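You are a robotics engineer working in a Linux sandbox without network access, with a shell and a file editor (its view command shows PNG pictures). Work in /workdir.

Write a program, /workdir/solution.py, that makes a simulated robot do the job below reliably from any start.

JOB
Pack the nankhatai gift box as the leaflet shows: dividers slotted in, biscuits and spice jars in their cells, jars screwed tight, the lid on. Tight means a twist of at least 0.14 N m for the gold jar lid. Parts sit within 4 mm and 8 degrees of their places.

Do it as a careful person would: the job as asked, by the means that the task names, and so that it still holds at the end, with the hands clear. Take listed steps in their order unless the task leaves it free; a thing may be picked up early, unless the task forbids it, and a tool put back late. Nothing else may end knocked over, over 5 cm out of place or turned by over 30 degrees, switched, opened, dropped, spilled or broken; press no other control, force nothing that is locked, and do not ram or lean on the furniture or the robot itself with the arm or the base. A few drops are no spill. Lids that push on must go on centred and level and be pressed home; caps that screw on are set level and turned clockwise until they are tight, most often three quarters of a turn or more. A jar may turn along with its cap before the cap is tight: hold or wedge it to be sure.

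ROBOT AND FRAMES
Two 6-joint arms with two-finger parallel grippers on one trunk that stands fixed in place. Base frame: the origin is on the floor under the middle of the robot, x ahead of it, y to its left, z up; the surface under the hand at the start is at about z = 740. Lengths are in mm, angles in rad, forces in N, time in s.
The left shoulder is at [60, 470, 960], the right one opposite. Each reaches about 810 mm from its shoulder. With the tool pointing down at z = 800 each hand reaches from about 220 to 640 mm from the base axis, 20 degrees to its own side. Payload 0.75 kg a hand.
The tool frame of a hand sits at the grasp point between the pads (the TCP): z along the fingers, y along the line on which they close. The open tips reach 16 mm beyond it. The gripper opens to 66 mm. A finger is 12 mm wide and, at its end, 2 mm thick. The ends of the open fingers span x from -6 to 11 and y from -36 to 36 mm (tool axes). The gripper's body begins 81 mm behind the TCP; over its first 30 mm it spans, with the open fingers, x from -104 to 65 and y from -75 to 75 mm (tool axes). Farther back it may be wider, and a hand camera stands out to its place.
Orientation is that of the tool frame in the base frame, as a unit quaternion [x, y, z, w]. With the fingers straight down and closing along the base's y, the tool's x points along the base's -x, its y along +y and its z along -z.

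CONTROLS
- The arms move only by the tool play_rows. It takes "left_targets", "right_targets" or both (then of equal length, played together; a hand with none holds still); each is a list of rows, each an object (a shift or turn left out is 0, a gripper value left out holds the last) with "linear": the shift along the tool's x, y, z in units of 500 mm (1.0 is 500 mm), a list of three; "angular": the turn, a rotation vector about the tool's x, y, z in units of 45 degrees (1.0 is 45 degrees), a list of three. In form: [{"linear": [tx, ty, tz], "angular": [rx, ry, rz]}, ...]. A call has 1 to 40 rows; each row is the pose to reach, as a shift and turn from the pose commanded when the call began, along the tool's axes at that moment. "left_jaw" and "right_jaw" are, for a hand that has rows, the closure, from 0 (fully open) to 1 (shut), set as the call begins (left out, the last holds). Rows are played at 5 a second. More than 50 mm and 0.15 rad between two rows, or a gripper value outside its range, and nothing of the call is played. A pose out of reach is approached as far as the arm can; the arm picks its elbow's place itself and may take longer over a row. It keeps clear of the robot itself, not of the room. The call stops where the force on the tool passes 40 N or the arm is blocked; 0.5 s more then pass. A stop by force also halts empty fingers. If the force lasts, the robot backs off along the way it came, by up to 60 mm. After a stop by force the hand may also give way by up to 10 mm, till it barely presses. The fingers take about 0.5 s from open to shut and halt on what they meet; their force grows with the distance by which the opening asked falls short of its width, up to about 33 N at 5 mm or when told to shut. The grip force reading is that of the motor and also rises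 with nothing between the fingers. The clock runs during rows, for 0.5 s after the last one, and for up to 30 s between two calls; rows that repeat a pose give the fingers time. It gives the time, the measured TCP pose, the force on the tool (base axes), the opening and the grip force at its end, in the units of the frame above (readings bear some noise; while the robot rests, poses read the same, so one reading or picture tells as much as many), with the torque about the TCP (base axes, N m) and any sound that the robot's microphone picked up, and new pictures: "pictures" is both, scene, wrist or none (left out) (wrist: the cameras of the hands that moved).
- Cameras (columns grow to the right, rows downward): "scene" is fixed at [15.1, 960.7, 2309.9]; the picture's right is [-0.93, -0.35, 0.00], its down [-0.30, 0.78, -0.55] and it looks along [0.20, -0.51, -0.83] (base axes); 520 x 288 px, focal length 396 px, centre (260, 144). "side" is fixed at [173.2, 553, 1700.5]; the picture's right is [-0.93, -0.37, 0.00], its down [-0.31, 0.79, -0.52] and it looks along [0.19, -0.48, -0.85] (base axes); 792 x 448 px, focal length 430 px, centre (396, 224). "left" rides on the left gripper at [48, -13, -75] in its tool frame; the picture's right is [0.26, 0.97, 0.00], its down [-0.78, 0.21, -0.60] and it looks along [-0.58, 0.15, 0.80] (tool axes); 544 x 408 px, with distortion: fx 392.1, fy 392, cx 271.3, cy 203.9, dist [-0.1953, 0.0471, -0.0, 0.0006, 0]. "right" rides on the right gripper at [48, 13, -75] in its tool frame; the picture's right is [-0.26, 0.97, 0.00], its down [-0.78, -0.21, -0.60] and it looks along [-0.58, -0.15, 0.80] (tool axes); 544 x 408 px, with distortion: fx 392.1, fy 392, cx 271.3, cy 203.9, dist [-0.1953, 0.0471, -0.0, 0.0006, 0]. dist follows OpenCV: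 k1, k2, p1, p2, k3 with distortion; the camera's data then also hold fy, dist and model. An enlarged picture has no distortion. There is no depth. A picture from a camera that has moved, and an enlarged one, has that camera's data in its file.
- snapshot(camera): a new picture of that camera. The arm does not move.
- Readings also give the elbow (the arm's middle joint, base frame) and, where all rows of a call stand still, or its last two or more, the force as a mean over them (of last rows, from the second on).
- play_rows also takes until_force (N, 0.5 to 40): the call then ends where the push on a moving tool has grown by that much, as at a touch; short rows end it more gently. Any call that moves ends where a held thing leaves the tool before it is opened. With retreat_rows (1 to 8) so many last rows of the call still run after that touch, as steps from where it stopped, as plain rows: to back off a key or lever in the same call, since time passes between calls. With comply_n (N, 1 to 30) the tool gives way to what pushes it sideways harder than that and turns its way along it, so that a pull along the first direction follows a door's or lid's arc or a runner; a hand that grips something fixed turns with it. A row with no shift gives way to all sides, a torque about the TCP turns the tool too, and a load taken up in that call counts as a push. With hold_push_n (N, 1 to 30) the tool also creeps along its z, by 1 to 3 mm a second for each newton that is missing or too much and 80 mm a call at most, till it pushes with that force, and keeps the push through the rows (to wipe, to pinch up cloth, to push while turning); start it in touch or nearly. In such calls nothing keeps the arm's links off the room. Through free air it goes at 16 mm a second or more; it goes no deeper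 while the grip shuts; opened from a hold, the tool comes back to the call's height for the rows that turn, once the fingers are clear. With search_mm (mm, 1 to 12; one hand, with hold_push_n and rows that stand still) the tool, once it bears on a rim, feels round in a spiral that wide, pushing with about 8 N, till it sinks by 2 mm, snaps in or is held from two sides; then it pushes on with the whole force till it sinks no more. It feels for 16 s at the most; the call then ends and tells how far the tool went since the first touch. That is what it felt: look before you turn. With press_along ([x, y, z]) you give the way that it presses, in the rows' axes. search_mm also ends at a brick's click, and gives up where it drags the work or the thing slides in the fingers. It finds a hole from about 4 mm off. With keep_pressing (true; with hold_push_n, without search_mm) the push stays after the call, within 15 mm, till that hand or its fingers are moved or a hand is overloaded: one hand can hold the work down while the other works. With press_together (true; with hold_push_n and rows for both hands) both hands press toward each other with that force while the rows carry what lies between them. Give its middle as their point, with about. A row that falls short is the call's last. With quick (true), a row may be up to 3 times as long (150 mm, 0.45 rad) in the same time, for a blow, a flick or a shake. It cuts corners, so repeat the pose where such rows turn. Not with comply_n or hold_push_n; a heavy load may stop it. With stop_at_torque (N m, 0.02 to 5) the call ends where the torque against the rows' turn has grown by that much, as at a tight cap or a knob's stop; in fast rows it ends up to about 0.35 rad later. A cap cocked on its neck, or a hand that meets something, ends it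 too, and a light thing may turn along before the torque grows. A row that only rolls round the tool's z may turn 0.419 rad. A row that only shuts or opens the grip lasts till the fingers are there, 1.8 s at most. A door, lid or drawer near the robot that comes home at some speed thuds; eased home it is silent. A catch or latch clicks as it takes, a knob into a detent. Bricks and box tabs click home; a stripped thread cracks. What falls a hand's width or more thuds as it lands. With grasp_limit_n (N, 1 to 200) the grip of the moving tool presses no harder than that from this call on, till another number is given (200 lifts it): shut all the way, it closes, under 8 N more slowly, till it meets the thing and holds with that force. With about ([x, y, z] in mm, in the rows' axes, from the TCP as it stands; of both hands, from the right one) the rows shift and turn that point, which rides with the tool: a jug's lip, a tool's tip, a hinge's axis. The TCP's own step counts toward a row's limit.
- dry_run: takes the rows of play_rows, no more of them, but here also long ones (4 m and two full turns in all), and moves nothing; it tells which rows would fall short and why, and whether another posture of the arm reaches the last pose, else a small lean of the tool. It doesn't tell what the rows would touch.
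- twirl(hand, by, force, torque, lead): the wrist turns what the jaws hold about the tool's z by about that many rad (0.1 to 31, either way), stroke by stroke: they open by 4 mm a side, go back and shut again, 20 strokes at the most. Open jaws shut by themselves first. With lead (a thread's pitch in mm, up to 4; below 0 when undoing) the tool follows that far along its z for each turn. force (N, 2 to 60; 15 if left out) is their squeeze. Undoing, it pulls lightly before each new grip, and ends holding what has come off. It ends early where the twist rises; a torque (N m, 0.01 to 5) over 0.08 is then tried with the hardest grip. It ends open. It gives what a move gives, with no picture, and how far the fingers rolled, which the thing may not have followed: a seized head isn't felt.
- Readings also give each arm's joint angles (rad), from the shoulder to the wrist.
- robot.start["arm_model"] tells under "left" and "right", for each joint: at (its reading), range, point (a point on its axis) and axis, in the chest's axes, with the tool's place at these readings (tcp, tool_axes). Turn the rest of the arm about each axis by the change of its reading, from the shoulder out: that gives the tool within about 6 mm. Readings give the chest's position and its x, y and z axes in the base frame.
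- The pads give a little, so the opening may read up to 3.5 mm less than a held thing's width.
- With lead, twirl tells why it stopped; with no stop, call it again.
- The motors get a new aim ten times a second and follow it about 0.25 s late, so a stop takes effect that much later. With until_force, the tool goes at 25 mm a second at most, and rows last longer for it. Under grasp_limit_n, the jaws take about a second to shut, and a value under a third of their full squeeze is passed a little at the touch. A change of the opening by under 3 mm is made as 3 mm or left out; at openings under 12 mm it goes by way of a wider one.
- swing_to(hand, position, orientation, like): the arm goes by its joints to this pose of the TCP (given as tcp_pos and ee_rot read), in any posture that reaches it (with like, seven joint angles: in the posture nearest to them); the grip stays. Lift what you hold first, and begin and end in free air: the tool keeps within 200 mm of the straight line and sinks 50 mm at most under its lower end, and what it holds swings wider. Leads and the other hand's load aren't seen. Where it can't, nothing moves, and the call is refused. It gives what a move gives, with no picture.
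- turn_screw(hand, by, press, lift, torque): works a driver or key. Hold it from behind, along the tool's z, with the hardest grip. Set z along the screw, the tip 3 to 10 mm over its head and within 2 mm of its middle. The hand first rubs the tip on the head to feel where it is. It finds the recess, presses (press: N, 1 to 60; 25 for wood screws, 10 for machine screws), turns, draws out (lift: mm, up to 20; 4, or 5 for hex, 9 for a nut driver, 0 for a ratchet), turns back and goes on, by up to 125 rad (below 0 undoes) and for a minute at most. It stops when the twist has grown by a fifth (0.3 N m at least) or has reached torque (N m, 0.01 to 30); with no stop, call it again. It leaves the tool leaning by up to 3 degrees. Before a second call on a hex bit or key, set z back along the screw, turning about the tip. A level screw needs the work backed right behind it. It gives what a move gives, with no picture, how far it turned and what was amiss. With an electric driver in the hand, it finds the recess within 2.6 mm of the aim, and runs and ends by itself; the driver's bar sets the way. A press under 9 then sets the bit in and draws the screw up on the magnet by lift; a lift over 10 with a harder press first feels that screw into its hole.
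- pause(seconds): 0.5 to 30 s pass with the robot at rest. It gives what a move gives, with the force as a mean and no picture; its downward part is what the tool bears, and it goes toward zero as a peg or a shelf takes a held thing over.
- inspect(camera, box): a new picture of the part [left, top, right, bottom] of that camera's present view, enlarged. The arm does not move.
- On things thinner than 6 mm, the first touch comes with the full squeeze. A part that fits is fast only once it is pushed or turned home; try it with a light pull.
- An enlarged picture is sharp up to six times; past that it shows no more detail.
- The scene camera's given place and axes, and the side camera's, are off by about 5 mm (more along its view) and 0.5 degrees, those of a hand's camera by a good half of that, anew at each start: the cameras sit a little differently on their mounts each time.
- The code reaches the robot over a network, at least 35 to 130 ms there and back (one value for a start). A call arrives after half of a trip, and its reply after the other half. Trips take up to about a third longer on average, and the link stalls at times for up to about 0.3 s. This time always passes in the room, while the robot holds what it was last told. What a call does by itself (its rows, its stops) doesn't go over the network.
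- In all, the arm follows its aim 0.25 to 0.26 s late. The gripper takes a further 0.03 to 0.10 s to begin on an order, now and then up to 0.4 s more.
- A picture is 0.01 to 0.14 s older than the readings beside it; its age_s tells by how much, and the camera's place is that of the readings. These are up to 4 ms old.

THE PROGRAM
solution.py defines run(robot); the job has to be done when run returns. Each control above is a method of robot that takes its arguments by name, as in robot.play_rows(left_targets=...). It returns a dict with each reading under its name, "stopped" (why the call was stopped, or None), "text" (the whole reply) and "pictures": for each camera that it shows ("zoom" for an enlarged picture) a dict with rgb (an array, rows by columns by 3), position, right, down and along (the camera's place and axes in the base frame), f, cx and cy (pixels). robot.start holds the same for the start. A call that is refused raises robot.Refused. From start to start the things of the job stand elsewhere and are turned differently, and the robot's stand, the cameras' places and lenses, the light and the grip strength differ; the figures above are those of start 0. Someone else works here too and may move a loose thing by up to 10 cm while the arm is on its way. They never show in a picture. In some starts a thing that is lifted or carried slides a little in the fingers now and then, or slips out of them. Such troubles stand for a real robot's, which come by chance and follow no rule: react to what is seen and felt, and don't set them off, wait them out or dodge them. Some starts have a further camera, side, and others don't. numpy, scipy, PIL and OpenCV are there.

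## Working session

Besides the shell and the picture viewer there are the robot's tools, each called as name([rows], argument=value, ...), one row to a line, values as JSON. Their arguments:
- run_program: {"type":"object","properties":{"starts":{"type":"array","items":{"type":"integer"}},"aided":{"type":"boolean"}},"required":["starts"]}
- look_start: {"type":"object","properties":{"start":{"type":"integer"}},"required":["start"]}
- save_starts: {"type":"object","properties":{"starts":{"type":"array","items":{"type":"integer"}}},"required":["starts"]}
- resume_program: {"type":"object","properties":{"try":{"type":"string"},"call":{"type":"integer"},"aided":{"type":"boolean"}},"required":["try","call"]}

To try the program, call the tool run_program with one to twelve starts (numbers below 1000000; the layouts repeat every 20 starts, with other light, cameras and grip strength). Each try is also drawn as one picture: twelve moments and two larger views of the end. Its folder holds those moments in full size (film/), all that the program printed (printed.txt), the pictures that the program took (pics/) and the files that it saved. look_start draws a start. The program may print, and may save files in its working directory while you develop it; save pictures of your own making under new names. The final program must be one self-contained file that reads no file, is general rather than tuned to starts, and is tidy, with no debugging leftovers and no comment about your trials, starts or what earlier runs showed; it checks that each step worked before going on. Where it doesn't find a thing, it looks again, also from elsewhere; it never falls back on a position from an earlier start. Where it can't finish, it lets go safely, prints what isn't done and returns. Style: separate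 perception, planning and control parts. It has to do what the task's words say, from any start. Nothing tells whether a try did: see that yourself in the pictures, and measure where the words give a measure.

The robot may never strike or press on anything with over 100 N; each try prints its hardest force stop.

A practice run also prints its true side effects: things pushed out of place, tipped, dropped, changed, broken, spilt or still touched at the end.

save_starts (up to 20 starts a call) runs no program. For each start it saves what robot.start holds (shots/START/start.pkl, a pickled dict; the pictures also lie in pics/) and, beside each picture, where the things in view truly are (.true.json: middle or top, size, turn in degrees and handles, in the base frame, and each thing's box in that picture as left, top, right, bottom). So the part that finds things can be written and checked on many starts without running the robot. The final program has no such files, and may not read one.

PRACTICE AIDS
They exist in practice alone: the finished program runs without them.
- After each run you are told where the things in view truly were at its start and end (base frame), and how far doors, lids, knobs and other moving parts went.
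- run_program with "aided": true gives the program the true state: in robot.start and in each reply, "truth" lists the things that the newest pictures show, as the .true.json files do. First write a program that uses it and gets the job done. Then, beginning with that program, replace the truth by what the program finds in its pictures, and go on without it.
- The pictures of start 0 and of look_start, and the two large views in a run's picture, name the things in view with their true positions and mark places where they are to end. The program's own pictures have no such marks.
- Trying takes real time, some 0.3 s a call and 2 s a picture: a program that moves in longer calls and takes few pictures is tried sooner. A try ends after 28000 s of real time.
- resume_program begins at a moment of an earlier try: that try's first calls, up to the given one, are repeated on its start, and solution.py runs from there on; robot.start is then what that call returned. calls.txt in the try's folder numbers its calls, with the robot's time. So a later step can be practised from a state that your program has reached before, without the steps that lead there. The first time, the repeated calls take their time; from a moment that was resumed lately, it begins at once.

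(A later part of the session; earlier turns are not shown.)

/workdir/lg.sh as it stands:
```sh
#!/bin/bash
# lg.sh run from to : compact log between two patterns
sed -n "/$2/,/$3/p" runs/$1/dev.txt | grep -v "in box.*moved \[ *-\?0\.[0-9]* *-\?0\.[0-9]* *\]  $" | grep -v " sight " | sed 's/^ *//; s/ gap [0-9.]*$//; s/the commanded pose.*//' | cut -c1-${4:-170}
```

run_program(starts=[200,201,203,204,207,209,210,211,215,216,217,218], aided=true)

```text
start 200: the program ran to its end; ended at 1206 s after 722 calls; force stops 0; side effects: none; picture: runs/046_start200/film.png
truly, at the start (base frame, mm): gift box middle [434.0, 25.0, 753.0], turned -77.0 degrees; long divider middle [480.0, 300.0, 758.0], turned -90.0 degrees; long divider middle [520.0, 300.0, 758.0], turned -90.0 degrees; short divider middle [560.0, 300.0, 758.0], turned -90.0 degrees; short divider middle [600.0, 300.0, 758.0], turned -90.0 degrees; square saffron jar middle [415.0, 373.0, 770.0], turned -23.0 degrees; square pistachio jar middle [429.0, 249.0, 770.0], turned -77.0 degrees; square clove jar middle [518.0, 474.0, 762.0], turned 68.0 degrees; cardamom biscuit case middle [315.0, -338.0, 764.0], turned 177.0 degrees; rose biscuit case middle [288.0, -155.0, 764.0], turned -90.0 degrees; cocoa biscuit case middle [375.0, -438.0, 756.0], turned -171.0 degrees; cocoa biscuit case middle [360.0, -158.0, 764.0], turned 47.0 degrees; rose biscuit case middle [387.0, -337.0, 764.0], turned -90.0 degrees; cardamom biscuit case middle [317.0, -255.0, 764.0], turned -90.0 degrees; gift box lid middle [532.0, -255.0, 786.0], turned -90.0 degrees; gold jar lid middle [328.0, 417.0, 754.0], turned -39.0 degrees
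truly, at the end (base frame, mm): gift box middle [347.0, -20.0, 753.0], turned 1.0 degrees; long divider middle [346.0, -49.0, 756.0], turned 1.0 degrees; long divider middle [346.0, 9.0, 756.0], turned 1.0 degrees; short divider middle [315.0, -21.0, 756.0], turned 91.0 degrees; short divider middle [378.0, -19.0, 756.0], turned -89.0 degrees; square saffron jar middle [284.0, -19.0, 768.0], turned 91.0 degrees; square pistachio jar middle [348.0, -18.0, 768.0], turned -89.0 degrees; square clove jar middle [407.0, -19.0, 768.0], turned -179.0 degrees; cardamom biscuit case middle [410.0, 39.0, 762.0], turned 12.0 degrees; rose biscuit case middle [346.0, 37.0, 762.0], turned -89.0 degrees; cocoa biscuit case middle [283.0, 36.0, 762.0], turned 146.0 degrees; cocoa biscuit case middle [408.0, -77.0, 762.0], turned 138.0 degrees; rose biscuit case middle [346.0, -76.0, 762.0], turned 30.0 degrees; cardamom biscuit case middle [285.0, -78.0, 762.0], turned -75.0 degrees; gift box lid middle [348.0, -20.0, 784.0], turned 0.0 degrees; gold jar lid middle [348.0, -18.0, 787.0], turned -120.0 degrees
The saffron jar isn't in its place.
Trouble: the rose biscuit isn't seen clearly.
The box is packed and closed.

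start 201: the program ran to its end; ended at 1481 s after 813 calls; force stops 0; side effects: none; picture: runs/046_start201/film.png
truly, at the start (base frame, mm): gift box middle [498.0, -83.0, 753.0], turned -93.0 degrees; long divider middle [490.0, 185.0, 758.0], turned -94.0 degrees; long divider middle [530.0, 183.0, 758.0], turned -94.0 degrees; short divider middle [570.0, 180.0, 758.0], turned -94.0 degrees; short divider middle [610.0, 177.0, 758.0], turned -94.0 degrees; square saffron jar middle [443.0, 233.0, 770.0], turned -1.0 degrees; square pistachio jar middle [370.0, 91.0, 770.0], turned 80.0 degrees; square clove jar middle [333.0, 306.0, 770.0], turned -135.0 degrees; cardamom biscuit case middle [336.0, -536.0, 756.0], turned -153.0 degrees; rose biscuit case middle [300.0, -246.0, 764.0], turned -34.0 degrees; cocoa biscuit case middle [317.0, -437.0, 764.0], turned -90.0 degrees; cocoa biscuit case middle [387.0, -273.0, 764.0], turned -90.0 degrees; rose biscuit case middle [494.0, -530.0, 756.0], turned -166.0 degrees; cardamom biscuit case middle [317.0, -355.0, 764.0], turned -90.0 degrees; gift box lid middle [532.0, -355.0, 786.0], turned -90.0 degrees; gold jar lid middle [558.0, 393.0, 746.0], turned -176.0 degrees
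truly, at the end (base frame, mm): gift box middle [343.0, -44.0, 753.0], turned -180.0 degrees; long divider middle [343.0, -15.0, 756.0], turned -180.0 degrees; long divider middle [342.0, -73.0, 756.0], turned -180.0 degrees; short divider middle [374.0, -44.0, 756.0], turned -89.0 degrees; short divider middle [311.0, -44.0, 756.0], turned -89.0 degrees; square saffron jar middle [405.0, -44.0, 768.0], turned -90.0 degrees; square pistachio jar middle [343.0, -44.0, 768.0], turned -89.0 degrees; square clove jar middle [279.0, -45.0, 768.0], turned -1.0 degrees; cardamom biscuit case middle [404.0, 16.0, 762.0], turned -92.0 degrees; rose biscuit case middle [343.0, 16.0, 762.0], turned -124.0 degrees; cocoa biscuit case middle [406.0, -101.0, 762.0], turned 45.0 degrees; cocoa biscuit case middle [280.0, 14.0, 762.0], turned -74.0 degrees; rose biscuit case middle [344.0, -101.0, 762.0], turned 165.0 degrees; cardamom biscuit case middle [281.0, -103.0, 762.0], turned 16.0 degrees; gift box lid middle [344.0, -43.0, 784.0], turned 0.0 degrees; gold jar lid middle [279.0, -45.0, 787.0], turned -148.0 degrees
The short divider has caught on something.
The short divider has caught on something.
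The short divider has caught on something.
The short divider isn't in its place.
The short divider has caught on something.
The short divider has caught on something.
The short divider has caught on something.
The short divider has caught on something.
The jar lid has caught on something.
The jar lid has caught on something.
The box is packed and closed.

start 203: the program ran to its end; ended at 1284 s after 756 calls; force stops 0; side effects: none; picture: runs/046_start203/film.png
truly, at the start (base frame, mm): gift box middle [513.0, -26.0, 753.0], turned 83.0 degrees; long divider middle [480.0, 250.0, 758.0], turned -90.0 degrees; long divider middle [520.0, 250.0, 758.0], turned -90.0 degrees; short divider middle [560.0, 250.0, 758.0], turned -90.0 degrees; short divider middle [600.0, 250.0, 758.0], turned -90.0 degrees; square saffron jar middle [419.0, 258.0, 770.0], turned -73.0 degrees; square pistachio jar middle [410.0, 170.0, 770.0], turned -90.0 degrees; square clove jar middle [458.0, 409.0, 762.0], turned -81.0 degrees; cardamom biscuit case middle [305.0, -487.0, 756.0], turned 104.0 degrees; rose biscuit case middle [282.0, -222.0, 762.0], turned -97.0 degrees; cocoa biscuit case middle [326.0, -391.0, 764.0], turned -88.0 degrees; cocoa biscuit case middle [392.0, -225.0, 764.0], turned -88.0 degrees; rose biscuit case middle [391.0, -341.0, 764.0], turned 96.0 degrees; cardamom biscuit case middle [324.0, -309.0, 764.0], turned -88.0 degrees; gift box lid middle [542.0, -359.0, 786.0], turned -86.0 degrees; gold jar lid middle [359.0, 401.0, 746.0], turned 180.0 degrees
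truly, at the end (base frame, mm): gift box middle [328.0, -46.0, 753.0], turned 161.0 degrees; long divider middle [319.0, -74.0, 756.0], turned -19.0 degrees; long divider middle [338.0, -19.0, 756.0], turned -19.0 degrees; short divider middle [299.0, -36.0, 756.0], turned 72.0 degrees; short divider middle [358.0, -56.0, 756.0], turned 72.0 degrees; square saffron jar middle [268.0, -25.0, 768.0], turned 70.0 degrees; square pistachio jar middle [328.0, -47.0, 768.0], turned 161.0 degrees; square clove jar middle [386.0, -67.0, 768.0], turned 161.0 degrees; cardamom biscuit case middle [251.0, -80.0, 762.0], turned -140.0 degrees; rose biscuit case middle [345.0, 6.0, 762.0], turned 173.0 degrees; cocoa biscuit case middle [369.0, -122.0, 762.0], turned 14.0 degrees; cocoa biscuit case middle [288.0, 28.0, 762.0], turned -108.0 degrees; rose biscuit case middle [310.0, -100.0, 762.0], turned -179.0 degrees; cardamom biscuit case middle [406.0, -11.0, 762.0], turned 87.0 degrees; gift box lid middle [328.0, -46.0, 784.0], turned -18.0 degrees; gold jar lid middle [386.0, -67.0, 787.0], turned 105.0 degrees
The long divider has caught on something.
The clove jar isn't in its place.
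The pistachio jar isn't in its place.
The cardamom biscuit has caught on something.
The box is packed and closed.

start 204: the program ran to its end; ended at 1217 s after 705 calls; force stops 0; side effects: none; picture: runs/046_start204/film.png
truly, at the start (base frame, mm): gift box middle [554.0, -53.0, 753.0], turned -89.0 degrees; long divider middle [581.0, 232.0, 758.0], turned -89.0 degrees; long divider middle [621.0, 233.0, 758.0], turned -89.0 degrees; short divider middle [661.0, 234.0, 758.0], turned -89.0 degrees; short divider middle [701.0, 235.0, 758.0], turned -89.0 degrees; square saffron jar middle [458.0, 238.0, 770.0], turned 120.0 degrees; square pistachio jar middle [513.0, 150.0, 770.0], turned -89.0 degrees; square clove jar middle [398.0, 401.0, 762.0], turned -41.0 degrees; cardamom biscuit case middle [487.0, -305.0, 764.0], turned -90.0 degrees; rose biscuit case middle [379.0, -190.0, 762.0], turned 125.0 degrees; cocoa biscuit case middle [426.0, -474.0, 756.0], turned 139.0 degrees; cocoa biscuit case middle [487.0, -223.0, 764.0], turned -90.0 degrees; rose biscuit case middle [487.0, -387.0, 764.0], turned -90.0 degrees; cardamom biscuit case middle [405.0, -327.0, 764.0], turned 114.0 degrees; gift box lid middle [632.0, -305.0, 786.0], turned -90.0 degrees; gold jar lid middle [622.0, 449.0, 746.0], turned -18.0 degrees
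truly, at the end (base frame, mm): gift box middle [410.0, -41.0, 753.0], turned -98.0 degrees; long divider middle [381.0, -37.0, 756.0], turned -98.0 degrees; long divider middle [439.0, -45.0, 756.0], turned -98.0 degrees; short divider middle [414.0, -11.0, 756.0], turned -8.0 degrees; short divider middle [406.0, -72.0, 756.0], turned -8.0 degrees; square saffron jar middle [420.0, 19.0, 768.0], turned 173.0 degrees; square pistachio jar middle [410.0, -41.0, 768.0], turned -8.0 degrees; square clove jar middle [402.0, -103.0, 768.0], turned 82.0 degrees; cardamom biscuit case middle [458.0, -110.0, 762.0], turned -141.0 degrees; rose biscuit case middle [466.0, -50.0, 762.0], turned -91.0 degrees; cocoa biscuit case middle [344.0, -94.0, 762.0], turned 176.0 degrees; cocoa biscuit case middle [475.0, 12.0, 762.0], turned 113.0 degrees; rose biscuit case middle [353.0, -33.0, 762.0], turned -67.0 degrees; cardamom biscuit case middle [361.0, 28.0, 762.0], turned 135.0 degrees; gift box lid middle [410.0, -41.0, 784.0], turned -98.0 degrees; gold jar lid middle [410.0, -41.0, 787.0], turned 53.0 degrees
The pistachio jar has caught on something.
The cardamom biscuit has caught on something.
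Trouble: the rose biscuit isn't seen clearly.
The box is packed and closed.

start 207: the program ran to its end; ended at 1225 s after 697 calls; force stops 0; side effects: none; picture: runs/046_start207/film.png
truly, at the start (base frame, mm): gift box middle [467.0, 108.0, 753.0], turned -97.0 degrees; long divider middle [480.0, 400.0, 758.0], turned -90.0 degrees; long divider middle [520.0, 400.0, 758.0], turned -90.0 degrees; short divider middle [560.0, 400.0, 758.0], turned -90.0 degrees; short divider middle [600.0, 400.0, 758.0], turned -90.0 degrees; square saffron jar middle [332.0, 574.0, 762.0], turned -2.0 degrees; square pistachio jar middle [401.0, 265.0, 767.0], turned 2.0 degrees; square clove jar middle [436.0, 541.0, 766.0], turned 172.0 degrees; cardamom biscuit case middle [315.0, -157.0, 764.0], turned 178.0 degrees; rose biscuit case middle [306.0, -71.0, 764.0], turned -55.0 degrees; cocoa biscuit case middle [322.0, -247.0, 764.0], turned -87.0 degrees; cocoa biscuit case middle [385.0, -80.0, 764.0], turned -87.0 degrees; rose biscuit case middle [392.0, -244.0, 764.0], turned -87.0 degrees; cardamom biscuit case middle [488.0, -340.0, 756.0], turned -173.0 degrees; gift box lid middle [533.0, -155.0, 786.0], turned -87.0 degrees; gold jar lid middle [513.0, 551.0, 746.0], turned 103.0 degrees
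truly, at the end (base frame, mm): gift box middle [317.0, 83.0, 753.0], turned 1.0 degrees; long divider middle [318.0, 54.0, 756.0], turned 1.0 degrees; long divider middle [317.0, 113.0, 756.0], turned 1.0 degrees; short divider middle [286.0, 83.0, 756.0], turned 91.0 degrees; short divider middle [348.0, 84.0, 756.0], turned 91.0 degrees; square saffron jar middle [255.0, 81.0, 768.0], turned 92.0 degrees; square pistachio jar middle [319.0, 83.0, 768.0], turned 2.0 degrees; square clove jar middle [380.0, 86.0, 768.0], turned -177.0 degrees; cardamom biscuit case middle [257.0, 22.0, 762.0], turned -165.0 degrees; rose biscuit case middle [314.0, 139.0, 762.0], turned 112.0 degrees; cocoa biscuit case middle [252.0, 138.0, 762.0], turned 96.0 degrees; cocoa biscuit case middle [381.0, 27.0, 762.0], turned -84.0 degrees; rose biscuit case middle [318.0, 26.0, 762.0], turned -69.0 degrees; cardamom biscuit case middle [377.0, 144.0, 762.0], turned 53.0 degrees; gift box lid middle [317.0, 82.0, 784.0], turned 1.0 degrees; gold jar lid middle [319.0, 83.0, 787.0], turned -88.0 degrees
Trouble: the left hand has shut to 0.0 mm instead of 42 mm.
Trouble: the jar lid is no longer where it was.
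The box is packed and closed.

start 209: the program ran to its end; ended at 1165 s after 677 calls; force stops 0; side effects: none; picture: runs/046_start209/film.png
truly, at the start (base frame, mm): gift box middle [495.0, 24.0, 753.0], turned -88.0 degrees; long divider middle [480.0, 300.0, 758.0], turned -90.0 degrees; long divider middle [520.0, 300.0, 758.0], turned -90.0 degrees; short divider middle [560.0, 300.0, 758.0], turned -90.0 degrees; short divider middle [600.0, 300.0, 758.0], turned -90.0 degrees; square saffron jar middle [394.0, 353.0, 770.0], turned 165.0 degrees; square pistachio jar middle [400.0, 185.0, 770.0], turned 169.0 degrees; square clove jar middle [435.0, 446.0, 766.0], turned -164.0 degrees; cardamom biscuit case middle [401.0, -239.0, 764.0], turned -92.0 degrees; rose biscuit case middle [334.0, -155.0, 764.0], turned -92.0 degrees; cocoa biscuit case middle [401.0, -324.0, 764.0], turned -93.0 degrees; cocoa biscuit case middle [404.0, -157.0, 764.0], turned -92.0 degrees; rose biscuit case middle [426.0, -434.0, 756.0], turned -32.0 degrees; cardamom biscuit case middle [331.0, -236.0, 764.0], turned -92.0 degrees; gift box lid middle [546.0, -244.0, 786.0], turned -92.0 degrees; gold jar lid middle [298.0, 364.0, 754.0], turned 140.0 degrees
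truly, at the end (base frame, mm): gift box middle [334.0, 9.0, 753.0], turned -90.0 degrees; long divider middle [305.0, 9.0, 756.0], turned -90.0 degrees; long divider middle [363.0, 9.0, 756.0], turned -90.0 degrees; short divider middle [334.0, 41.0, 757.0], turned 0.0 degrees; short divider middle [334.0, -22.0, 757.0], turned 0.0 degrees; square saffron jar middle [334.0, 73.0, 768.0], turned -178.0 degrees; square pistachio jar middle [334.0, 9.0, 768.0], turned -178.0 degrees; square clove jar middle [334.0, -52.0, 768.0], turned 89.0 degrees; cardamom biscuit case middle [275.0, 72.0, 762.0], turned -90.0 degrees; rose biscuit case middle [277.0, 8.0, 762.0], turned -106.0 degrees; cocoa biscuit case middle [278.0, -54.0, 762.0], turned -91.0 degrees; cocoa biscuit case middle [390.0, 72.0, 762.0], turned -106.0 degrees; rose biscuit case middle [393.0, 11.0, 762.0], turned -61.0 degrees; cardamom biscuit case middle [392.0, -52.0, 762.0], turned -1.0 degrees; gift box lid middle [335.0, 9.0, 784.0], turned -90.0 degrees; gold jar lid middle [334.0, 73.0, 787.0], turned -72.0 degrees
The clove jar isn't in its place.
The box is packed and closed.

start 210: the program ran to its end; ended at 1236 s after 739 calls; force stops 0; side effects: none; picture: runs/046_start210/film.png
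truly, at the start (base frame, mm): gift box middle [486.0, -90.0, 753.0], turned -81.0 degrees; long divider middle [480.0, 200.0, 758.0], turned -90.0 degrees; long divider middle [520.0, 200.0, 758.0], turned -90.0 degrees; short divider middle [560.0, 200.0, 758.0], turned -90.0 degrees; short divider middle [600.0, 200.0, 758.0], turned -90.0 degrees; square saffron jar middle [431.0, 272.0, 770.0], turned 34.0 degrees; square pistachio jar middle [421.0, 85.0, 770.0], turned -80.0 degrees; square clove jar middle [450.0, 353.0, 762.0], turned -4.0 degrees; cardamom biscuit case middle [334.0, -339.0, 764.0], turned 1.0 degrees; rose biscuit case middle [317.0, -273.0, 764.0], turned -90.0 degrees; cocoa biscuit case middle [485.0, -511.0, 756.0], turned 77.0 degrees; cocoa biscuit case middle [387.0, -273.0, 764.0], turned -90.0 degrees; rose biscuit case middle [387.0, -437.0, 764.0], turned -90.0 degrees; cardamom biscuit case middle [356.0, -523.0, 756.0], turned 87.0 degrees; gift box lid middle [532.0, -355.0, 786.0], turned -90.0 degrees; gold jar lid middle [344.0, 298.0, 754.0], turned -97.0 degrees
truly, at the end (base frame, mm): gift box middle [319.0, -42.0, 753.0], turned -13.0 degrees; long divider middle [313.0, -71.0, 756.0], turned 167.0 degrees; long divider middle [326.0, -14.0, 756.0], turned -13.0 degrees; short divider middle [289.0, -36.0, 756.0], turned -103.0 degrees; short divider middle [350.0, -49.0, 756.0], turned -102.0 degrees; square saffron jar middle [259.0, -29.0, 768.0], turned -12.0 degrees; square pistachio jar middle [318.0, -40.0, 768.0], turned 78.0 degrees; square clove jar middle [380.0, -55.0, 768.0], turned 78.0 degrees; cardamom biscuit case middle [393.0, -1.0, 762.0], turned 78.0 degrees; rose biscuit case middle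 [307.0, -98.0, 762.0], turned 78.0 degrees; cocoa biscuit case middle [367.0, -112.0, 762.0], turned 49.0 degrees; cocoa biscuit case middle [271.0, 28.0, 762.0], turned 108.0 degrees; rose biscuit case middle [331.0, 11.0, 762.0], turned -147.0 degrees; cardamom biscuit case middle [246.0, -85.0, 762.0], turned 134.0 degrees; gift box lid middle [321.0, -41.0, 784.0], turned -13.0 degrees; gold jar lid middle [259.0, -29.0, 787.0], turned -150.0 degrees
The pistachio jar isn't in its place.
The pistachio jar has caught on something.
The pistachio jar isn't in its place.
The box is packed and closed.

start 211: the program ran to its end; ended at 1573 s after 827 calls; force stops 0; side effects: none; picture: runs/046_start211/film.png
truly, at the start (base frame, mm): gift box middle [452.0, 110.0, 753.0], turned -11.0 degrees; long divider middle [480.0, 400.0, 758.0], turned -90.0 degrees; long divider middle [520.0, 400.0, 758.0], turned -90.0 degrees; short divider middle [560.0, 400.0, 758.0], turned -90.0 degrees; short divider middle [600.0, 400.0, 758.0], turned -90.0 degrees; square saffron jar middle [449.0, 578.0, 762.0], turned 173.0 degrees; square pistachio jar middle [391.0, 298.0, 770.0], turned 118.0 degrees; square clove jar middle [410.0, 480.0, 770.0], turned -90.0 degrees; cardamom biscuit case middle [307.0, -234.0, 764.0], turned 168.0 degrees; rose biscuit case middle [291.0, -70.0, 764.0], turned 125.0 degrees; cocoa biscuit case middle [318.0, -311.0, 756.0], turned 131.0 degrees; cocoa biscuit case middle [387.0, -73.0, 764.0], turned -90.0 degrees; rose biscuit case middle [496.0, -339.0, 756.0], turned -41.0 degrees; cardamom biscuit case middle [317.0, -155.0, 764.0], turned -90.0 degrees; gift box lid middle [545.0, -127.0, 786.0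], turned 178.0 degrees; gold jar lid middle [330.0, 480.0, 754.0], turned 90.0 degrees
truly, at the end (base frame, mm): gift box middle [323.0, 86.0, 753.0], turned -177.0 degrees; long divider middle [325.0, 57.0, 756.0], turned -177.0 degrees; long divider middle [322.0, 115.0, 756.0], turned -177.0 degrees; short divider middle [354.0, 88.0, 756.0], turned 93.0 degrees; short divider middle [292.0, 84.0, 756.0], turned 93.0 degrees; square saffron jar middle [386.0, 88.0, 768.0], turned -87.0 degrees; square pistachio jar middle [324.0, 86.0, 768.0], turned -85.0 degrees; square clove jar middle [261.0, 82.0, 768.0], turned -86.0 degrees; cardamom biscuit case middle [264.0, 25.0, 762.0], turned 172.0 degrees; rose biscuit case middle [319.0, 144.0, 762.0], turned 6.0 degrees; cocoa biscuit case middle [257.0, 139.0, 762.0], turned -30.0 degrees; cocoa biscuit case middle [388.0, 33.0, 762.0], turned 3.0 degrees; rose biscuit case middle [326.0, 29.0, 762.0], turned -128.0 degrees; cardamom biscuit case middle [382.0, 148.0, 762.0], turned 94.0 degrees; gift box lid middle [323.0, 87.0, 784.0], turned -177.0 degrees; gold jar lid middle [324.0, 86.0, 787.0], turned -128.0 degrees
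Trouble: the jar lid is no longer where it was.
The jar lid has caught on something.
Trouble: the lid of the saffron jar isn't where it was.
The rose biscuit isn't in its place.
Trouble: the rose biscuit isn't seen clearly.
Trouble: the rose biscuit isn't seen clearly.
Trouble: the rose biscuit isn't seen clearly.
Trouble: stopped in row 5 (right hand): the held thing left the tool; the commanded pose is now the measured one.
The saffron jar isn't in its place.
The box is packed and closed.

start 215: the program ran to its end; ended at 1246 s after 731 calls; force stops 0; side effects: none; picture: runs/046_start215/film.png
truly, at the start (base frame, mm): gift box middle [597.0, 98.0, 753.0], turned -90.0 degrees; long divider middle [530.0, 350.0, 758.0], turned -90.0 degrees; long divider middle [570.0, 350.0, 758.0], turned -90.0 degrees; short divider middle [610.0, 350.0, 758.0], turned -90.0 degrees; short divider middle [650.0, 350.0, 758.0], turned -90.0 degrees; square saffron jar middle [361.0, 507.0, 762.0], turned 129.0 degrees; square pistachio jar middle [463.0, 294.0, 770.0], turned -11.0 degrees; square clove jar middle [483.0, 369.0, 770.0], turned -75.0 degrees; cardamom biscuit case middle [442.0, -196.0, 764.0], turned -94.0 degrees; rose biscuit case middle [378.0, -109.0, 764.0], turned -94.0 degrees; cocoa biscuit case middle [356.0, -309.0, 764.0], turned -74.0 degrees; cocoa biscuit case middle [448.0, -115.0, 764.0], turned -94.0 degrees; rose biscuit case middle [520.0, -361.0, 756.0], turned 115.0 degrees; cardamom biscuit case middle [372.0, -191.0, 764.0], turned -94.0 degrees; gift box lid middle [586.0, -207.0, 786.0], turned -94.0 degrees; gold jar lid middle [485.0, 473.0, 753.0], turned -167.0 degrees
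truly, at the end (base frame, mm): gift box middle [384.0, 48.0, 753.0], turned 179.0 degrees; long divider middle [383.0, 19.0, 756.0], turned 179.0 degrees; long divider middle [385.0, 78.0, 756.0], turned 179.0 degrees; short divider middle [415.0, 48.0, 756.0], turned -91.0 degrees; short divider middle [353.0, 49.0, 756.0], turned 89.0 degrees; square saffron jar middle [446.0, 47.0, 768.0], turned -1.0 degrees; square pistachio jar middle [384.0, 49.0, 768.0], turned -90.0 degrees; square clove jar middle [321.0, 49.0, 768.0], turned 180.0 degrees; cardamom biscuit case middle [321.0, -7.0, 762.0], turned -65.0 degrees; rose biscuit case middle [384.0, 105.0, 762.0], turned 84.0 degrees; cocoa biscuit case middle [323.0, 105.0, 762.0], turned -151.0 degrees; cocoa biscuit case middle [446.0, -11.0, 762.0], turned -20.0 degrees; rose biscuit case middle [383.0, -9.0, 762.0], turned 99.0 degrees; cardamom biscuit case middle [449.0, 106.0, 762.0], turned 160.0 degrees; gift box lid middle [384.0, 47.0, 784.0], turned -1.0 degrees; gold jar lid middle [446.0, 47.0, 787.0], turned 133.0 degrees
The saffron jar isn't in its place.
The box is packed and closed.

start 216: the program ran to its end; ended at 1197 s after 695 calls; force stops 0; side effects: none; picture: runs/046_start216/film.png
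truly, at the start (base frame, mm): gift box middle [533.0, 95.0, 753.0], turned 6.0 degrees; long divider middle [530.0, 350.0, 758.0], turned -90.0 degrees; long divider middle [570.0, 350.0, 758.0], turned -90.0 degrees; short divider middle [610.0, 350.0, 758.0], turned -90.0 degrees; short divider middle [650.0, 350.0, 758.0], turned -90.0 degrees; square saffron jar middle [385.0, 505.0, 762.0], turned 34.0 degrees; square pistachio jar middle [326.0, 418.0, 767.0], turned -91.0 degrees; square clove jar middle [460.0, 430.0, 770.0], turned -90.0 degrees; cardamom biscuit case middle [349.0, -325.0, 764.0], turned -159.0 degrees; rose biscuit case middle [331.0, -130.0, 763.0], turned 95.0 degrees; cocoa biscuit case middle [502.0, -368.0, 756.0], turned 107.0 degrees; cocoa biscuit case middle [437.0, -123.0, 764.0], turned -90.0 degrees; rose biscuit case middle [437.0, -287.0, 764.0], turned -90.0 degrees; cardamom biscuit case middle [367.0, -205.0, 764.0], turned -90.0 degrees; gift box lid middle [582.0, -205.0, 786.0], turned -90.0 degrees; gold jar lid middle [544.0, 499.0, 746.0], turned 60.0 degrees
truly, at the end (base frame, mm): gift box middle [383.0, 39.0, 753.0], turned 89.0 degrees; long divider middle [354.0, 40.0, 756.0], turned 89.0 degrees; long divider middle [412.0, 39.0, 756.0], turned 89.0 degrees; short divider middle [382.0, 8.0, 756.0], turned -1.0 degrees; short divider middle [383.0, 71.0, 756.0], turned 179.0 degrees; square saffron jar middle [384.0, 102.0, 768.0], turned 0.0 degrees; square pistachio jar middle [383.0, 41.0, 768.0], turned -90.0 degrees; square clove jar middle [383.0, -23.0, 768.0], turned -90.0 degrees; cardamom biscuit case middle [324.0, 103.0, 762.0], turned -160.0 degrees; rose biscuit case middle [325.0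, 41.0, 762.0], turned -38.0 degrees; cocoa biscuit case middle [325.0, -22.0, 762.0], turned 106.0 degrees; cocoa biscuit case middle [443.0, 101.0, 762.0], turned 89.0 degrees; rose biscuit case middle [441.0, 39.0, 762.0], turned 104.0 degrees; cardamom biscuit case middle [441.0, -24.0, 762.0], turned 3.0 degrees; gift box lid middle [383.0, 38.0, 784.0], turned -91.0 degrees; gold jar lid middle [383.0, -23.0, 787.0], turned -159.0 degrees
The cardamom biscuit isn't in its place.
The box is packed and closed.

start 217: the program ran to its end; ended at 1554 s after 968 calls; force stops 0; side effects: none; picture: runs/046_start217/film.png
truly, at the start (base frame, mm): gift box middle [454.0, -64.0, 753.0], turned 14.0 degrees; long divider middle [530.0, 200.0, 758.0], turned -90.0 degrees; long divider middle [570.0, 200.0, 758.0], turned -90.0 degrees; short divider middle [610.0, 200.0, 758.0], turned -90.0 degrees; short divider middle [650.0, 200.0, 758.0], turned -90.0 degrees; square saffron jar middle [469.0, 248.0, 770.0], turned -79.0 degrees; square pistachio jar middle [460.0, 120.0, 770.0], turned -90.0 degrees; square clove jar middle [547.0, 353.0, 762.0], turned -83.0 degrees; cardamom biscuit case middle [444.0, -338.0, 764.0], turned -92.0 degrees; rose biscuit case middle [376.0, -254.0, 764.0], turned -92.0 degrees; cocoa biscuit case middle [423.0, -529.0, 756.0], turned 108.0 degrees; cocoa biscuit case middle [446.0, -256.0, 764.0], turned -92.0 degrees; rose biscuit case middle [402.0, -428.0, 764.0], turned 132.0 degrees; cardamom biscuit case middle [374.0, -336.0, 764.0], turned -92.0 degrees; gift box lid middle [589.0, -343.0, 786.0], turned -92.0 degrees; gold jar lid middle [473.0, 405.0, 746.0], turned -56.0 degrees
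truly, at the end (base frame, mm): gift box middle [362.0, -45.0, 753.0], turned 21.0 degrees; long divider middle [351.0, -19.0, 756.0], turned 21.0 degrees; long divider middle [372.0, -72.0, 756.0], turned 21.0 degrees; short divider middle [333.0, -57.0, 756.0], turned -68.0 degrees; short divider middle [391.0, -34.0, 756.0], turned -69.0 degrees; square saffron jar middle [399.0, 113.0, 771.0], turned -134.0 degrees; square pistachio jar middle [361.0, -42.0, 768.0], turned 111.0 degrees; square clove jar middle [304.0, -69.0, 768.0], turned -158.0 degrees; cardamom biscuit case middle [444.0, -338.0, 764.0], turned -92.0 degrees; rose biscuit case middle [376.0, -254.0, 764.0], turned -92.0 degrees; cocoa biscuit case middle [423.0, -529.0, 756.0], turned 108.0 degrees; cocoa biscuit case middle [446.0, -256.0, 764.0], turned -92.0 degrees; rose biscuit case middle [402.0, -428.0, 764.0], turned 132.0 degrees; cardamom biscuit case middle [374.0, -336.0, 764.0], turned -92.0 degrees; gift box lid middle [589.0, -343.0, 786.0], turned -92.0 degrees; gold jar lid middle [361.0, -42.0, 790.0], turned 55.0 degrees
The long divider has caught on something.
The jar lid has caught on something.
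The jar lid has caught on something.
The jar lid has caught on something.
The jar lid has caught on something.
The jar lid has caught on something.
The jar lid has caught on something.
The jar lid has caught on something.
Trouble: the jar lid won't go in.
The saffron jar isn't in its place.
Trouble: the saffron jar isn't seen clearly.
Trouble: the saffron jar is no longer where it was.
Trouble: the saffron jar is no longer where it was.
Trouble: the saffron jar is no longer where it was.
Trouble: no saffron jar is to be found.
Trouble: no saffron jar is to be found.
Trouble: no saffron jar is to be found.
Trouble: no saffron jar is to be found.
Trouble: the saffron jar is no longer where it was.
Not done: saffron jar in its place; lid on the saffron jar; saffron jar screwed tight; pistachio jar screwed tight; clove jar screwed tight; cocoa biscuit in its place; rose biscuit in its place; cardamom biscuit in its place; cardamom biscuit in its place; rose biscuit in its place; cocoa biscuit in its place; box lid in its place.

start 218: the program ran to its end; ended at 1301 s after 766 calls; force stops 0; side effects: none; picture: runs/046_start218/film.png
truly, at the start (base frame, mm): gift box middle [595.0, 75.0, 753.0], turned -90.0 degrees; long divider middle [580.0, 350.0, 758.0], turned -90.0 degrees; long divider middle [620.0, 350.0, 758.0], turned -90.0 degrees; short divider middle [660.0, 350.0, 758.0], turned -90.0 degrees; short divider middle [700.0, 350.0, 758.0], turned -90.0 degrees; square saffron jar middle [617.0, 500.0, 764.0], turned 111.0 degrees; square pistachio jar middle [499.0, 218.0, 767.0], turned -97.0 degrees; square clove jar middle [533.0, 382.0, 770.0], turned -91.0 degrees; cardamom biscuit case middle [507.0, -384.0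, 756.0], turned -106.0 degrees; rose biscuit case middle [379.0, -138.0, 763.0], turned -175.0 degrees; cocoa biscuit case middle [420.0, -380.0, 756.0], turned 113.0 degrees; cocoa biscuit case middle [487.0, -123.0, 764.0], turned -90.0 degrees; rose biscuit case middle [638.0, -316.0, 764.0], turned 122.0 degrees; cardamom biscuit case middle [404.0, -284.0, 764.0], turned 4.0 degrees; gift box lid middle [643.0, -149.0, 785.0], turned -91.0 degrees; gold jar lid middle [401.0, 374.0, 754.0], turned 72.0 degrees
truly, at the end (base frame, mm): gift box middle [413.0, 63.0, 753.0], turned 147.0 degrees; long divider middle [429.0, 87.0, 756.0], turned 147.0 degrees; long divider middle [397.0, 38.0, 756.0], turned 147.0 degrees; short divider middle [439.0, 46.0, 756.0], turned -123.0 degrees; short divider middle [387.0, 80.0, 756.0], turned -123.0 degrees; square saffron jar middle [465.0, 30.0, 768.0], turned -33.0 degrees; square pistachio jar middle [414.0, 62.0, 768.0], turned 58.0 degrees; square clove jar middle [362.0, 99.0, 768.0], turned -33.0 degrees; cardamom biscuit case middle [331.0, 49.0, 762.0], turned -34.0 degrees; rose biscuit case middle [446.0, 110.0, 762.0], turned -157.0 degrees; cocoa biscuit case middle [393.0, 144.0, 762.0], turned 21.0 degrees; cocoa biscuit case middle [436.0, -18.0, 762.0], turned -47.0 degrees; rose biscuit case middle [382.0, 16.0, 762.0], turned -150.0 degrees; cardamom biscuit case middle [497.0, 79.0, 762.0], turned 77.0 degrees; gift box lid middle [412.0, 62.0, 784.0], turned -33.0 degrees; gold jar lid middle [414.0, 62.0, 787.0], turned -44.0 degrees
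Trouble: the clove jar is no longer where it was.
The clove jar isn't in its place.
The clove jar isn't in its place.
The rose biscuit isn't in its place.
The clove jar isn't in its place.
The box is packed and closed.
```

```bash
cd /workdir; python3 ev.py runs/046_*; ./lg.sh 046_start217 "STEP 7" "no saffron" | head -230
```

```text
runs/046_start200 n 16 worst 2.6 cocoa, turn 1 []
runs/046_start201 n 16 worst 2.9 cardamom, turn 1 ['cardamom 2.9/+0/+0']
runs/046_start203 n 16 worst 2.9 rose, turn 1 ['rose 2.9/+0/+0']
runs/046_start204 n 16 worst 2.3 saffron, turn 1 []
runs/046_start207 n 16 worst 2.8 cardamom, turn 2 []
runs/046_start209 n 16 worst 2.5 rose, turn 2 []
runs/046_start210 n 16 worst 3.2 rose, turn 1 ['rose 3.2/+0/+0']
runs/046_start211 n 16 worst 1.4 saffron, turn 2 []
runs/046_start215 n 16 worst 2.2 cardamom, turn 1 []
runs/046_start216 n 16 worst 2.6 cardamom, turn 1 []
runs/046_start217 n 16 worst 453.1 cocoa, turn 67 ['saffron 137.3/+3/+25', 'pistachio 3.2/+0/+0', 'cardamom 247.8/+2/+0', 'rose 155.5/+2/+0', 'cocoa 453.1/-6/+0', 'cocoa 179.8/+2/+0', 'rose 329.9/+2/+0', 'cardamom 220.6/+2/+0', 'box lid 374.6/+2/+67', 'jar lid 3.2/+3/+0']
runs/046_start218 n 16 worst 2.4 clove, turn 1 []
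STEP 7 lid on the saffron jar call 323 t 599 real 1392
SLIDE left [376.8 -28.3] 179 -> [370. -60.] -160 7
p90 box 401/524 w0.72 [0.4 -0.4 0.1 -0.2 -0.2 0.0] 
p91 box 142/178 w0.68 [-0.5 -0.3 -0.3 -0.2 0.0 -0.1] 
move c328 [-0.3 -1.2 2.4 -0.5 -0.4 -0.0] e1.44 tilt 0
shut c329 7.5 [-0.3 0.2 -1.2 0.0 0.3 -0.0]
move c333 [-0.4 1.4 -4.3 0.4 0.2 -0.2] e1.07 tilt 0
p92 box 443/605 w0.61 [-1.3 -0.7 0.2 -0.1 -0.2 -0.3] 
p93 box 219/285 w0.71 [-0.7 0.2 0.3 -0.0 -0.0 0.1] 
locate left jar lid [378.2 132.  748.4]
p94 resting 59/62 [-0.7 -0.3 -0.8 -0.0 -0.0 0.0] z 747.6
p95 refit jar lid 48/48 [-0.0 -0.3 -1.1 0.2 0.3 0.0] 
move c342 [-0.6 1.3 0.2 0.0 -0.0 0.1] e1.19 tilt 18
move c343 [0.7 -0.5 0.1 0.2 0.0 -0.0] e1.18 tilt 18
shut c344 40.3 [0.3 -1.2 0.1 -0.3 -0.0 -0.1]
move c345 [0.2 -0.7 -1.7 -0.2 0.1 -0.3] e1.17 tilt 18
p96 held 19/36 34/35 34/35 34/35 [0.4 -0.2 -2.6 -0.0 -1.5 -0.0] 
p96 box 264/363 w0.70 [0.8 -0.4 0.4 0.1 0.0 -0.2] 
move c348 [0.3 -0.5 1.8 0.3 0.4 0.1] e0.94 tilt 19
move c349 [1.0 -1.3 3.3 -0.4 -0.6 -0.1] e0.97 tilt 19
press 2.5 [0.2 0.0 3.2 -0.1 -0.5 0.1] [2.7, -2.7, 7.1]
wiggle [1.0 -1.7 3.0 -0.8 -0.7 -0.2]
press 2.5 [0.9 -1.2 3.1 -0.8 -0.6 0.0] [4.3, -5.5, 7.9]
lower 3.2 [1.1 -1.5 3.2 -0.8 -0.6 0.0]
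*** The jar lid has caught on something.
p97 box 259/321 w0.75 [0.2 -0.3 -0.3 0.1 -0.3 0.3] 
p97 in box saffron jar 24/88 [1.0 -2.4 0.0 0.0 0.0 -0.3] moved [-2.3  2.9] BAD 
p98 held 23/36 34/34 34/34 34/34 [-0.2 -0.4 2.2 0.0 2.9 0.0] 
p98 box 204/269 w0.69 [1.2 0.2 1.7 -0.5 0.1 -0.1] 
move c361 [1.1 -3.6 7.1 -1.1 -0.5 0.0] e0.85 tilt 17
move c362 [2.9 -5.8 12.4 -1.5 -0.9 0.3] e0.85 tilt 17
wiggle [2.1 -3.7 3.8 -0.6 -0.3 0.0]
move c364 [2.3 -2.3 2.3 -0.6 -0.6 0.2] e0.85 tilt 17
press 2.5 [1.8 -1.9 3.9 -0.4 -0.5 0.0] [2.3, -4.1, 6.9]
wiggle [2.7 -2.0 3.0 -0.5 -0.4 0.1]
press 2.5 [1.4 -0.3 3.2 -0.0 -0.0 0.0] [0.3, -2.0, 6.4]
lower 3.2 [1.4 -0.3 3.2 -0.0 -0.0 0.0]
*** The jar lid has caught on something.
p99 box 265/313 w0.81 [-1.9 2.0 0.0 0.5 0.2 0.6] 
p99 in box saffron jar 26/88 [1.0 -1.1 0.0 0.0 0.0 -1.2] moved [-1.8  1.7] BAD 
p100 held 33/34 34/34 34/34 34/34 [-0.3 0.0 -0.4 -0.0 -0.0 -0.0] 
p100 box 191/250 w0.72 [0.1 -0.1 0.6 0.3 0.1 -0.2] 
move c376 [2.6 -1.8 5.2 -0.4 -0.4 0.3] e0.87 tilt 17
move c377 [3.1 -3.2 3.3 -1.0 -0.8 -0.0] e0.88 tilt 17
move c378 [-0.8 -0.5 0.8 -0.1 0.3 -0.2] e0.88 tilt 17
move c379 [-0.4 -2.5 6.3 -0.6 -0.4 -0.1] e0.89 tilt 17
press 2.5 [-2.0 1.0 5.5 0.5 0.1 -0.3] [-2.9, 3.7, 7.6]
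wiggle [-0.5 -0.0 2.3 0.3 -0.2 -0.4]
press 2.5 [-1.0 0.1 4.4 0.2 -0.3 -0.5] [-0.1, -1.9, 10.4]
lower 4.4 [-0.9 0.2 4.4 0.2 -0.3 -0.5]
*** The jar lid has caught on something.
p101 box 249/305 w0.75 [-4.8 8.7 -0.5 0.1 0.1 1.1] BAD
p101 in box saffron jar 19/88 [2.8 0.8 0.0 0.0 0.0 0.0] moved [-2.9 -0.7] BAD 
p102 held 25/34 24/34 23/35 19/34 [-0.7 0.4 0.0 0.0 0.0 0.0] 
p102 box 171/211 w0.73 [-4.4 9.4 -0.1 -0.1 0.1 1.2] BAD
p103 box 375/508 w0.68 [-4.3 8.9 -0.2 -0.0 -0.1 0.9] 
p104 held 12/34 25/35 25/35 25/35 [0.0 0.0 0.0 0.0 0.0 0.0] BAD
p104 box 213/261 w0.68 [0.1 0.3 -0.0 -0.2 -0.1 0.3] 
move c397 [2.4 1.8 1.0 0.0 0.2 0.5] e0.97 tilt 17
move c398 [1.1 -0.3 0.3 -0.1 -0.0 0.2] e0.97 tilt 17
move c399 [0.6 -0.4 -0.4 -0.1 -0.3 -0.2] e0.98 tilt 17
move c400 [0.3 -2.5 6.3 -0.8 -0.5 -0.3] e0.99 tilt 17
press 2.5 [-0.9 -1.5 7.9 -0.3 -0.1 -0.2] [2.0, -4.1, 6.0]
wiggle [-1.0 -2.6 2.6 -0.5 -0.1 -0.5]
press 2.5 [-1.2 -2.9 6.7 -0.6 -0.1 -0.4] [9.7, -14.8, 7.7]
lower 6.8 [-1.2 -3.1 6.8 -0.6 -0.1 -0.4]
*** The jar lid has caught on something.
p105 box 260/317 w0.78 [-1.2 1.2 -0.1 0.1 0.0 0.2] 
p105 in box saffron jar 24/88 [1.0 -1.9 0.0 0.0 0.0 -0.5] moved [-2.1  2.4] BAD 
p106 held 19/34 26/36 25/36 26/36 [-0.3 0.3 0.0 0.0 0.0 0.0] 
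p106 box 198/271 w0.67 [0.0 0.3 0.0 -0.2 -0.0 0.2] 
move c412 [3.8 2.1 0.8 0.0 0.2 0.1] e0.98 tilt 17
move c413 [0.1 -1.0 -0.9 0.0 -0.3 0.1] e0.99 tilt 17
move c414 [0.3 -3.0 5.7 -0.8 -0.4 -0.3] e1.00 tilt 17
press 2.5 [-0.2 -2.6 7.6 -0.7 -0.4 -0.3] [2.4, -5.1, 4.7]
wiggle [-0.4 -2.5 3.3 -0.4 -0.2 -0.4]
press 2.5 [-0.8 -2.5 7.8 -0.4 -0.3 -0.3] [8.5, -12.1, 6.3]
lower 7.9 [-0.7 -2.6 7.9 -0.4 -0.3 -0.3]
*** The jar lid has caught on something.
p107 box 258/317 w0.78 [-0.7 0.3 -0.3 0.1 -0.0 -0.0] 
p107 in box saffron jar 26/88 [0.8 -2.2 0.0 0.0 0.0 -0.5] moved [-2.   2.7] BAD 
p108 held 17/35 25/37 25/37 25/37 [0.0 0.0 0.0 0.0 0.0 0.0] BAD
p108 box 215/273 w0.65 [0.4 0.1 -0.0 -0.2 -0.1 0.1] 
move c426 [2.1 1.7 0.6 -0.4 -0.1 0.2] e1.01 tilt 17
move c427 [1.3 1.0 0.1 0.3 -0.0 0.1] e0.99 tilt 17
move c428 [0.4 -0.3 -0.8 -0.2 -0.1 -0.3] e1.00 tilt 17
move c429 [0.3 -3.0 5.7 -0.8 -0.5 0.1] e1.01 tilt 17
press 2.5 [-2.1 -0.9 7.2 -0.0 0.1 -0.0] [-3.7, 5.1, 4.8]
wiggle [-1.7 -3.1 1.8 -0.2 -0.1 -0.2]
press 2.5 [-2.0 -2.6 5.9 -0.3 -0.0 0.1] [-0.6, 0.6, 5.6]
lower 5.9 [-2.0 -2.7 5.9 -0.3 -0.0 0.1]
*** The jar lid has caught on something.
p109 box 253/297 w0.80 [-2.8 2.1 -0.2 0.2 0.0 0.6] BAD
p109 in box saffron jar 23/88 [2.8 2.3 0.0 0.0 0.0 0.5] moved [-2.3 -2.2] BAD 
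*** Trouble: the jar lid won't go in.
wiggle [2.5 -2.2 8.0 -0.3 -0.3 0.2]
p110 box 422/561 w0.73 [-3.0 2.0 -0.4 -0.0 -0.1 0.5] 
p110 in box saffron jar 22/84 [-1.4 -1.9 0.1 0.0 0.0 -2.8] moved [0.1 3.2] BAD 
p111 box 244/303 w0.77 [0.6 -0.2 -0.1 0.1 -0.1 0.1] 
p111 in box saffron jar 24/88 [0.8 -1.5 0.0 0.0 0.0 -0.1] moved [-1.8  2.1] BAD 
p112 box 280/321 w0.83 [-0.1 0.0 -0.0 -0.1 -0.0 -0.1] 
p112 in box saffron jar 25/87 [-2.2 2.7 0.0 0.0 -0.0 -1.4] moved [ 2.5 -0.7] BAD 
*** The saffron jar isn't in its place.
p112 in box pistachio jar 53/82 [-0.4 -5.0 0.0 -0.0 0.0 5.1] moved [-0.9  1.3]  
STEP 4 saffron jar in its place call 457 t 883 real 2080
locate right saffron jar [419.7 -24.2 746.3]
p113 resting 50/88 [-12.2 -5.5 26.2 -2.9 -3.2 2.0] z 772.7
p114 box 194/248 w0.72 [-0.2 -0.3 -0.0 0.2 -0.0 0.0] 
p114 refit saffron jar 31/82 [-6.4 3.0 0.6 2.8 -1.0 1.0] BAD
locate right saffron jar [409.3 -31.7 772.7]
p115 resting 55/88 [-5.8 -1.8 17.0 -1.3 -1.9 -0.2] z 789.5
p116 box 208/284 w0.62 [-0.0 -0.0 -0.1 0.0 0.0 -0.1] 
p116 refit saffron jar 11/86 [1.4 0.5 -0.5 0.1 -0.0 -0.7] BAD
locate right saffron jar [402.6 -32.6 789.5]
p117 resting 52/89 [-0.9 -1.0 4.0 -1.3 -2.6 0.0] z 793.6
p118 box 224/296 w0.64 [-0.3 0.1 -0.1 0.1 0.1 0.0] 
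p118 refit saffron jar 8/86 [1.0 0.4 -0.4 0.1 -0.2 -0.6] BAD
locate right saffron jar [401.8 -33.5 793.6]
p119 resting 53/89 [-0.1 -0.3 1.0 -1.6 -2.4 -0.1] z 794.7
*** Trouble: the saffron jar isn't seen clearly.
p120 box 388/511 w0.73 [0.9 0.7 -0.3 -0.1 -0.2 -0.0] 
STEP 4 saffron jar in its place call 477 t 917 real 2133
locate right saffron jar [402.5 -33.3 794.7]
p121 resting 56/89 [-0.9 -0.6 0.7 -2.1 -2.5 -0.2] z 795.4
p122 box 236/333 w0.67 [-0.4 -1.0 -0.5 0.1 -0.1 -0.0] 
p122 refit saffron jar 9/88 [2.3 2.8 -0.6 -0.5 -2.6 -1.1] BAD
locate right saffron jar [401.2 -35.2 795.4]
p123 resting 55/87 [0.7 0.6 -0.3 -1.3 -1.9 0.3] z 795.1
p124 box 244/333 w0.70 [-0.1 0.0 -0.3 0.1 0.0 -0.0] 
p124 refit saffron jar 9/86 [2.2 -2.5 -0.2 0.9 0.7 0.4] BAD
locate right saffron jar [401.4 -34.1 795.1]
p125 resting 51/86 [-0.4 -1.8 8.1 -3.9 3.6 -0.0] z 803.3
p126 resting 35/79 [0.8 2.7 8.7 0.7 -22.4 -0.5] z 806.4
*** Trouble: the saffron jar is no longer where it was.
p127 box 432/579 w0.73 [-0.3 0.7 -0.4 -0.0 -0.2 -0.1] 
p128 stock [] missing ['saffron jar']
p129 stock [] missing ['saffron jar']
p130 stock [('saffro', 401, 113, 748, 35)] missing []
STEP 4 saffron jar in its place call 501 t 954 real 2197
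locate left saffron jar [401.4 112.6 748.1]
p131 resting 26/92 [-9.9 -14.6 5.5 -0.0 0.0 -4.9] z 747.2
p132 resting 27/84 [-10.2 -14.7 5.5 0.0 0.0 53.9] z 747.1
*** Trouble: the saffron jar is no longer where it was.
p133 box 424/571 w0.73 [-0.1 -0.2 -0.7 -0.0 -0.1 0.1] 
p134 stock [] missing ['saffron jar']
p135 stock [] missing ['saffron jar']
p136 stock [('saffro', 403, 96, 751, 25)] missing []
STEP 4 saffron jar in its place call 520 t 990 real 2249
locate left saffron jar [403.1  95.8 750.6]
p137 resting 45/89 [0.0 1.6 -5.1 -6.5 6.3 28.6] z 742.5
p138 refit saffron jar 34/91 [0.5 -2.3 -1.2 -2.3 -0.6 2.9] BAD
locate left saffron jar [403.4 107.4 742.5]
p139 resting 39/92 [-2.1 -2.2 4.1 -0.0 0.0 0.8] z 746.2
p140 resting 50/92 [1.1 1.1 -0.2 -6.7 -5.3 0.8] z 742.3
p141 refit saffron jar 35/91 [-0.8 -0.5 2.6 -0.8 -1.5 -0.2] BAD
locate left saffron jar [410.4 109.1 742.3]
p142 resting 46/89 [-1.9 0.1 -1.4 4.2 10.8 85.2] z 741.1
p143 resting 44/90 [1.5 1.8 -5.0 1.5 -0.5 -1.7] z 736.9
*** Trouble: the saffron jar is no longer where it was.
p144 box 432/580 w0.73 [0.2 0.5 -0.5 0.0 -0.2 -0.0] 
p145 stock [] missing ['saffron jar']
p146 stock [] missing ['saffron jar']
p147 stock [] missing ['saffron jar']
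STEP 4 saffron jar in its place call 548 t 1028 real 2315
p165 stock [] missing ['saffron jar']
p183 stock [] missing ['saffron jar']
*** Trouble: no saffron jar is to be found.
```

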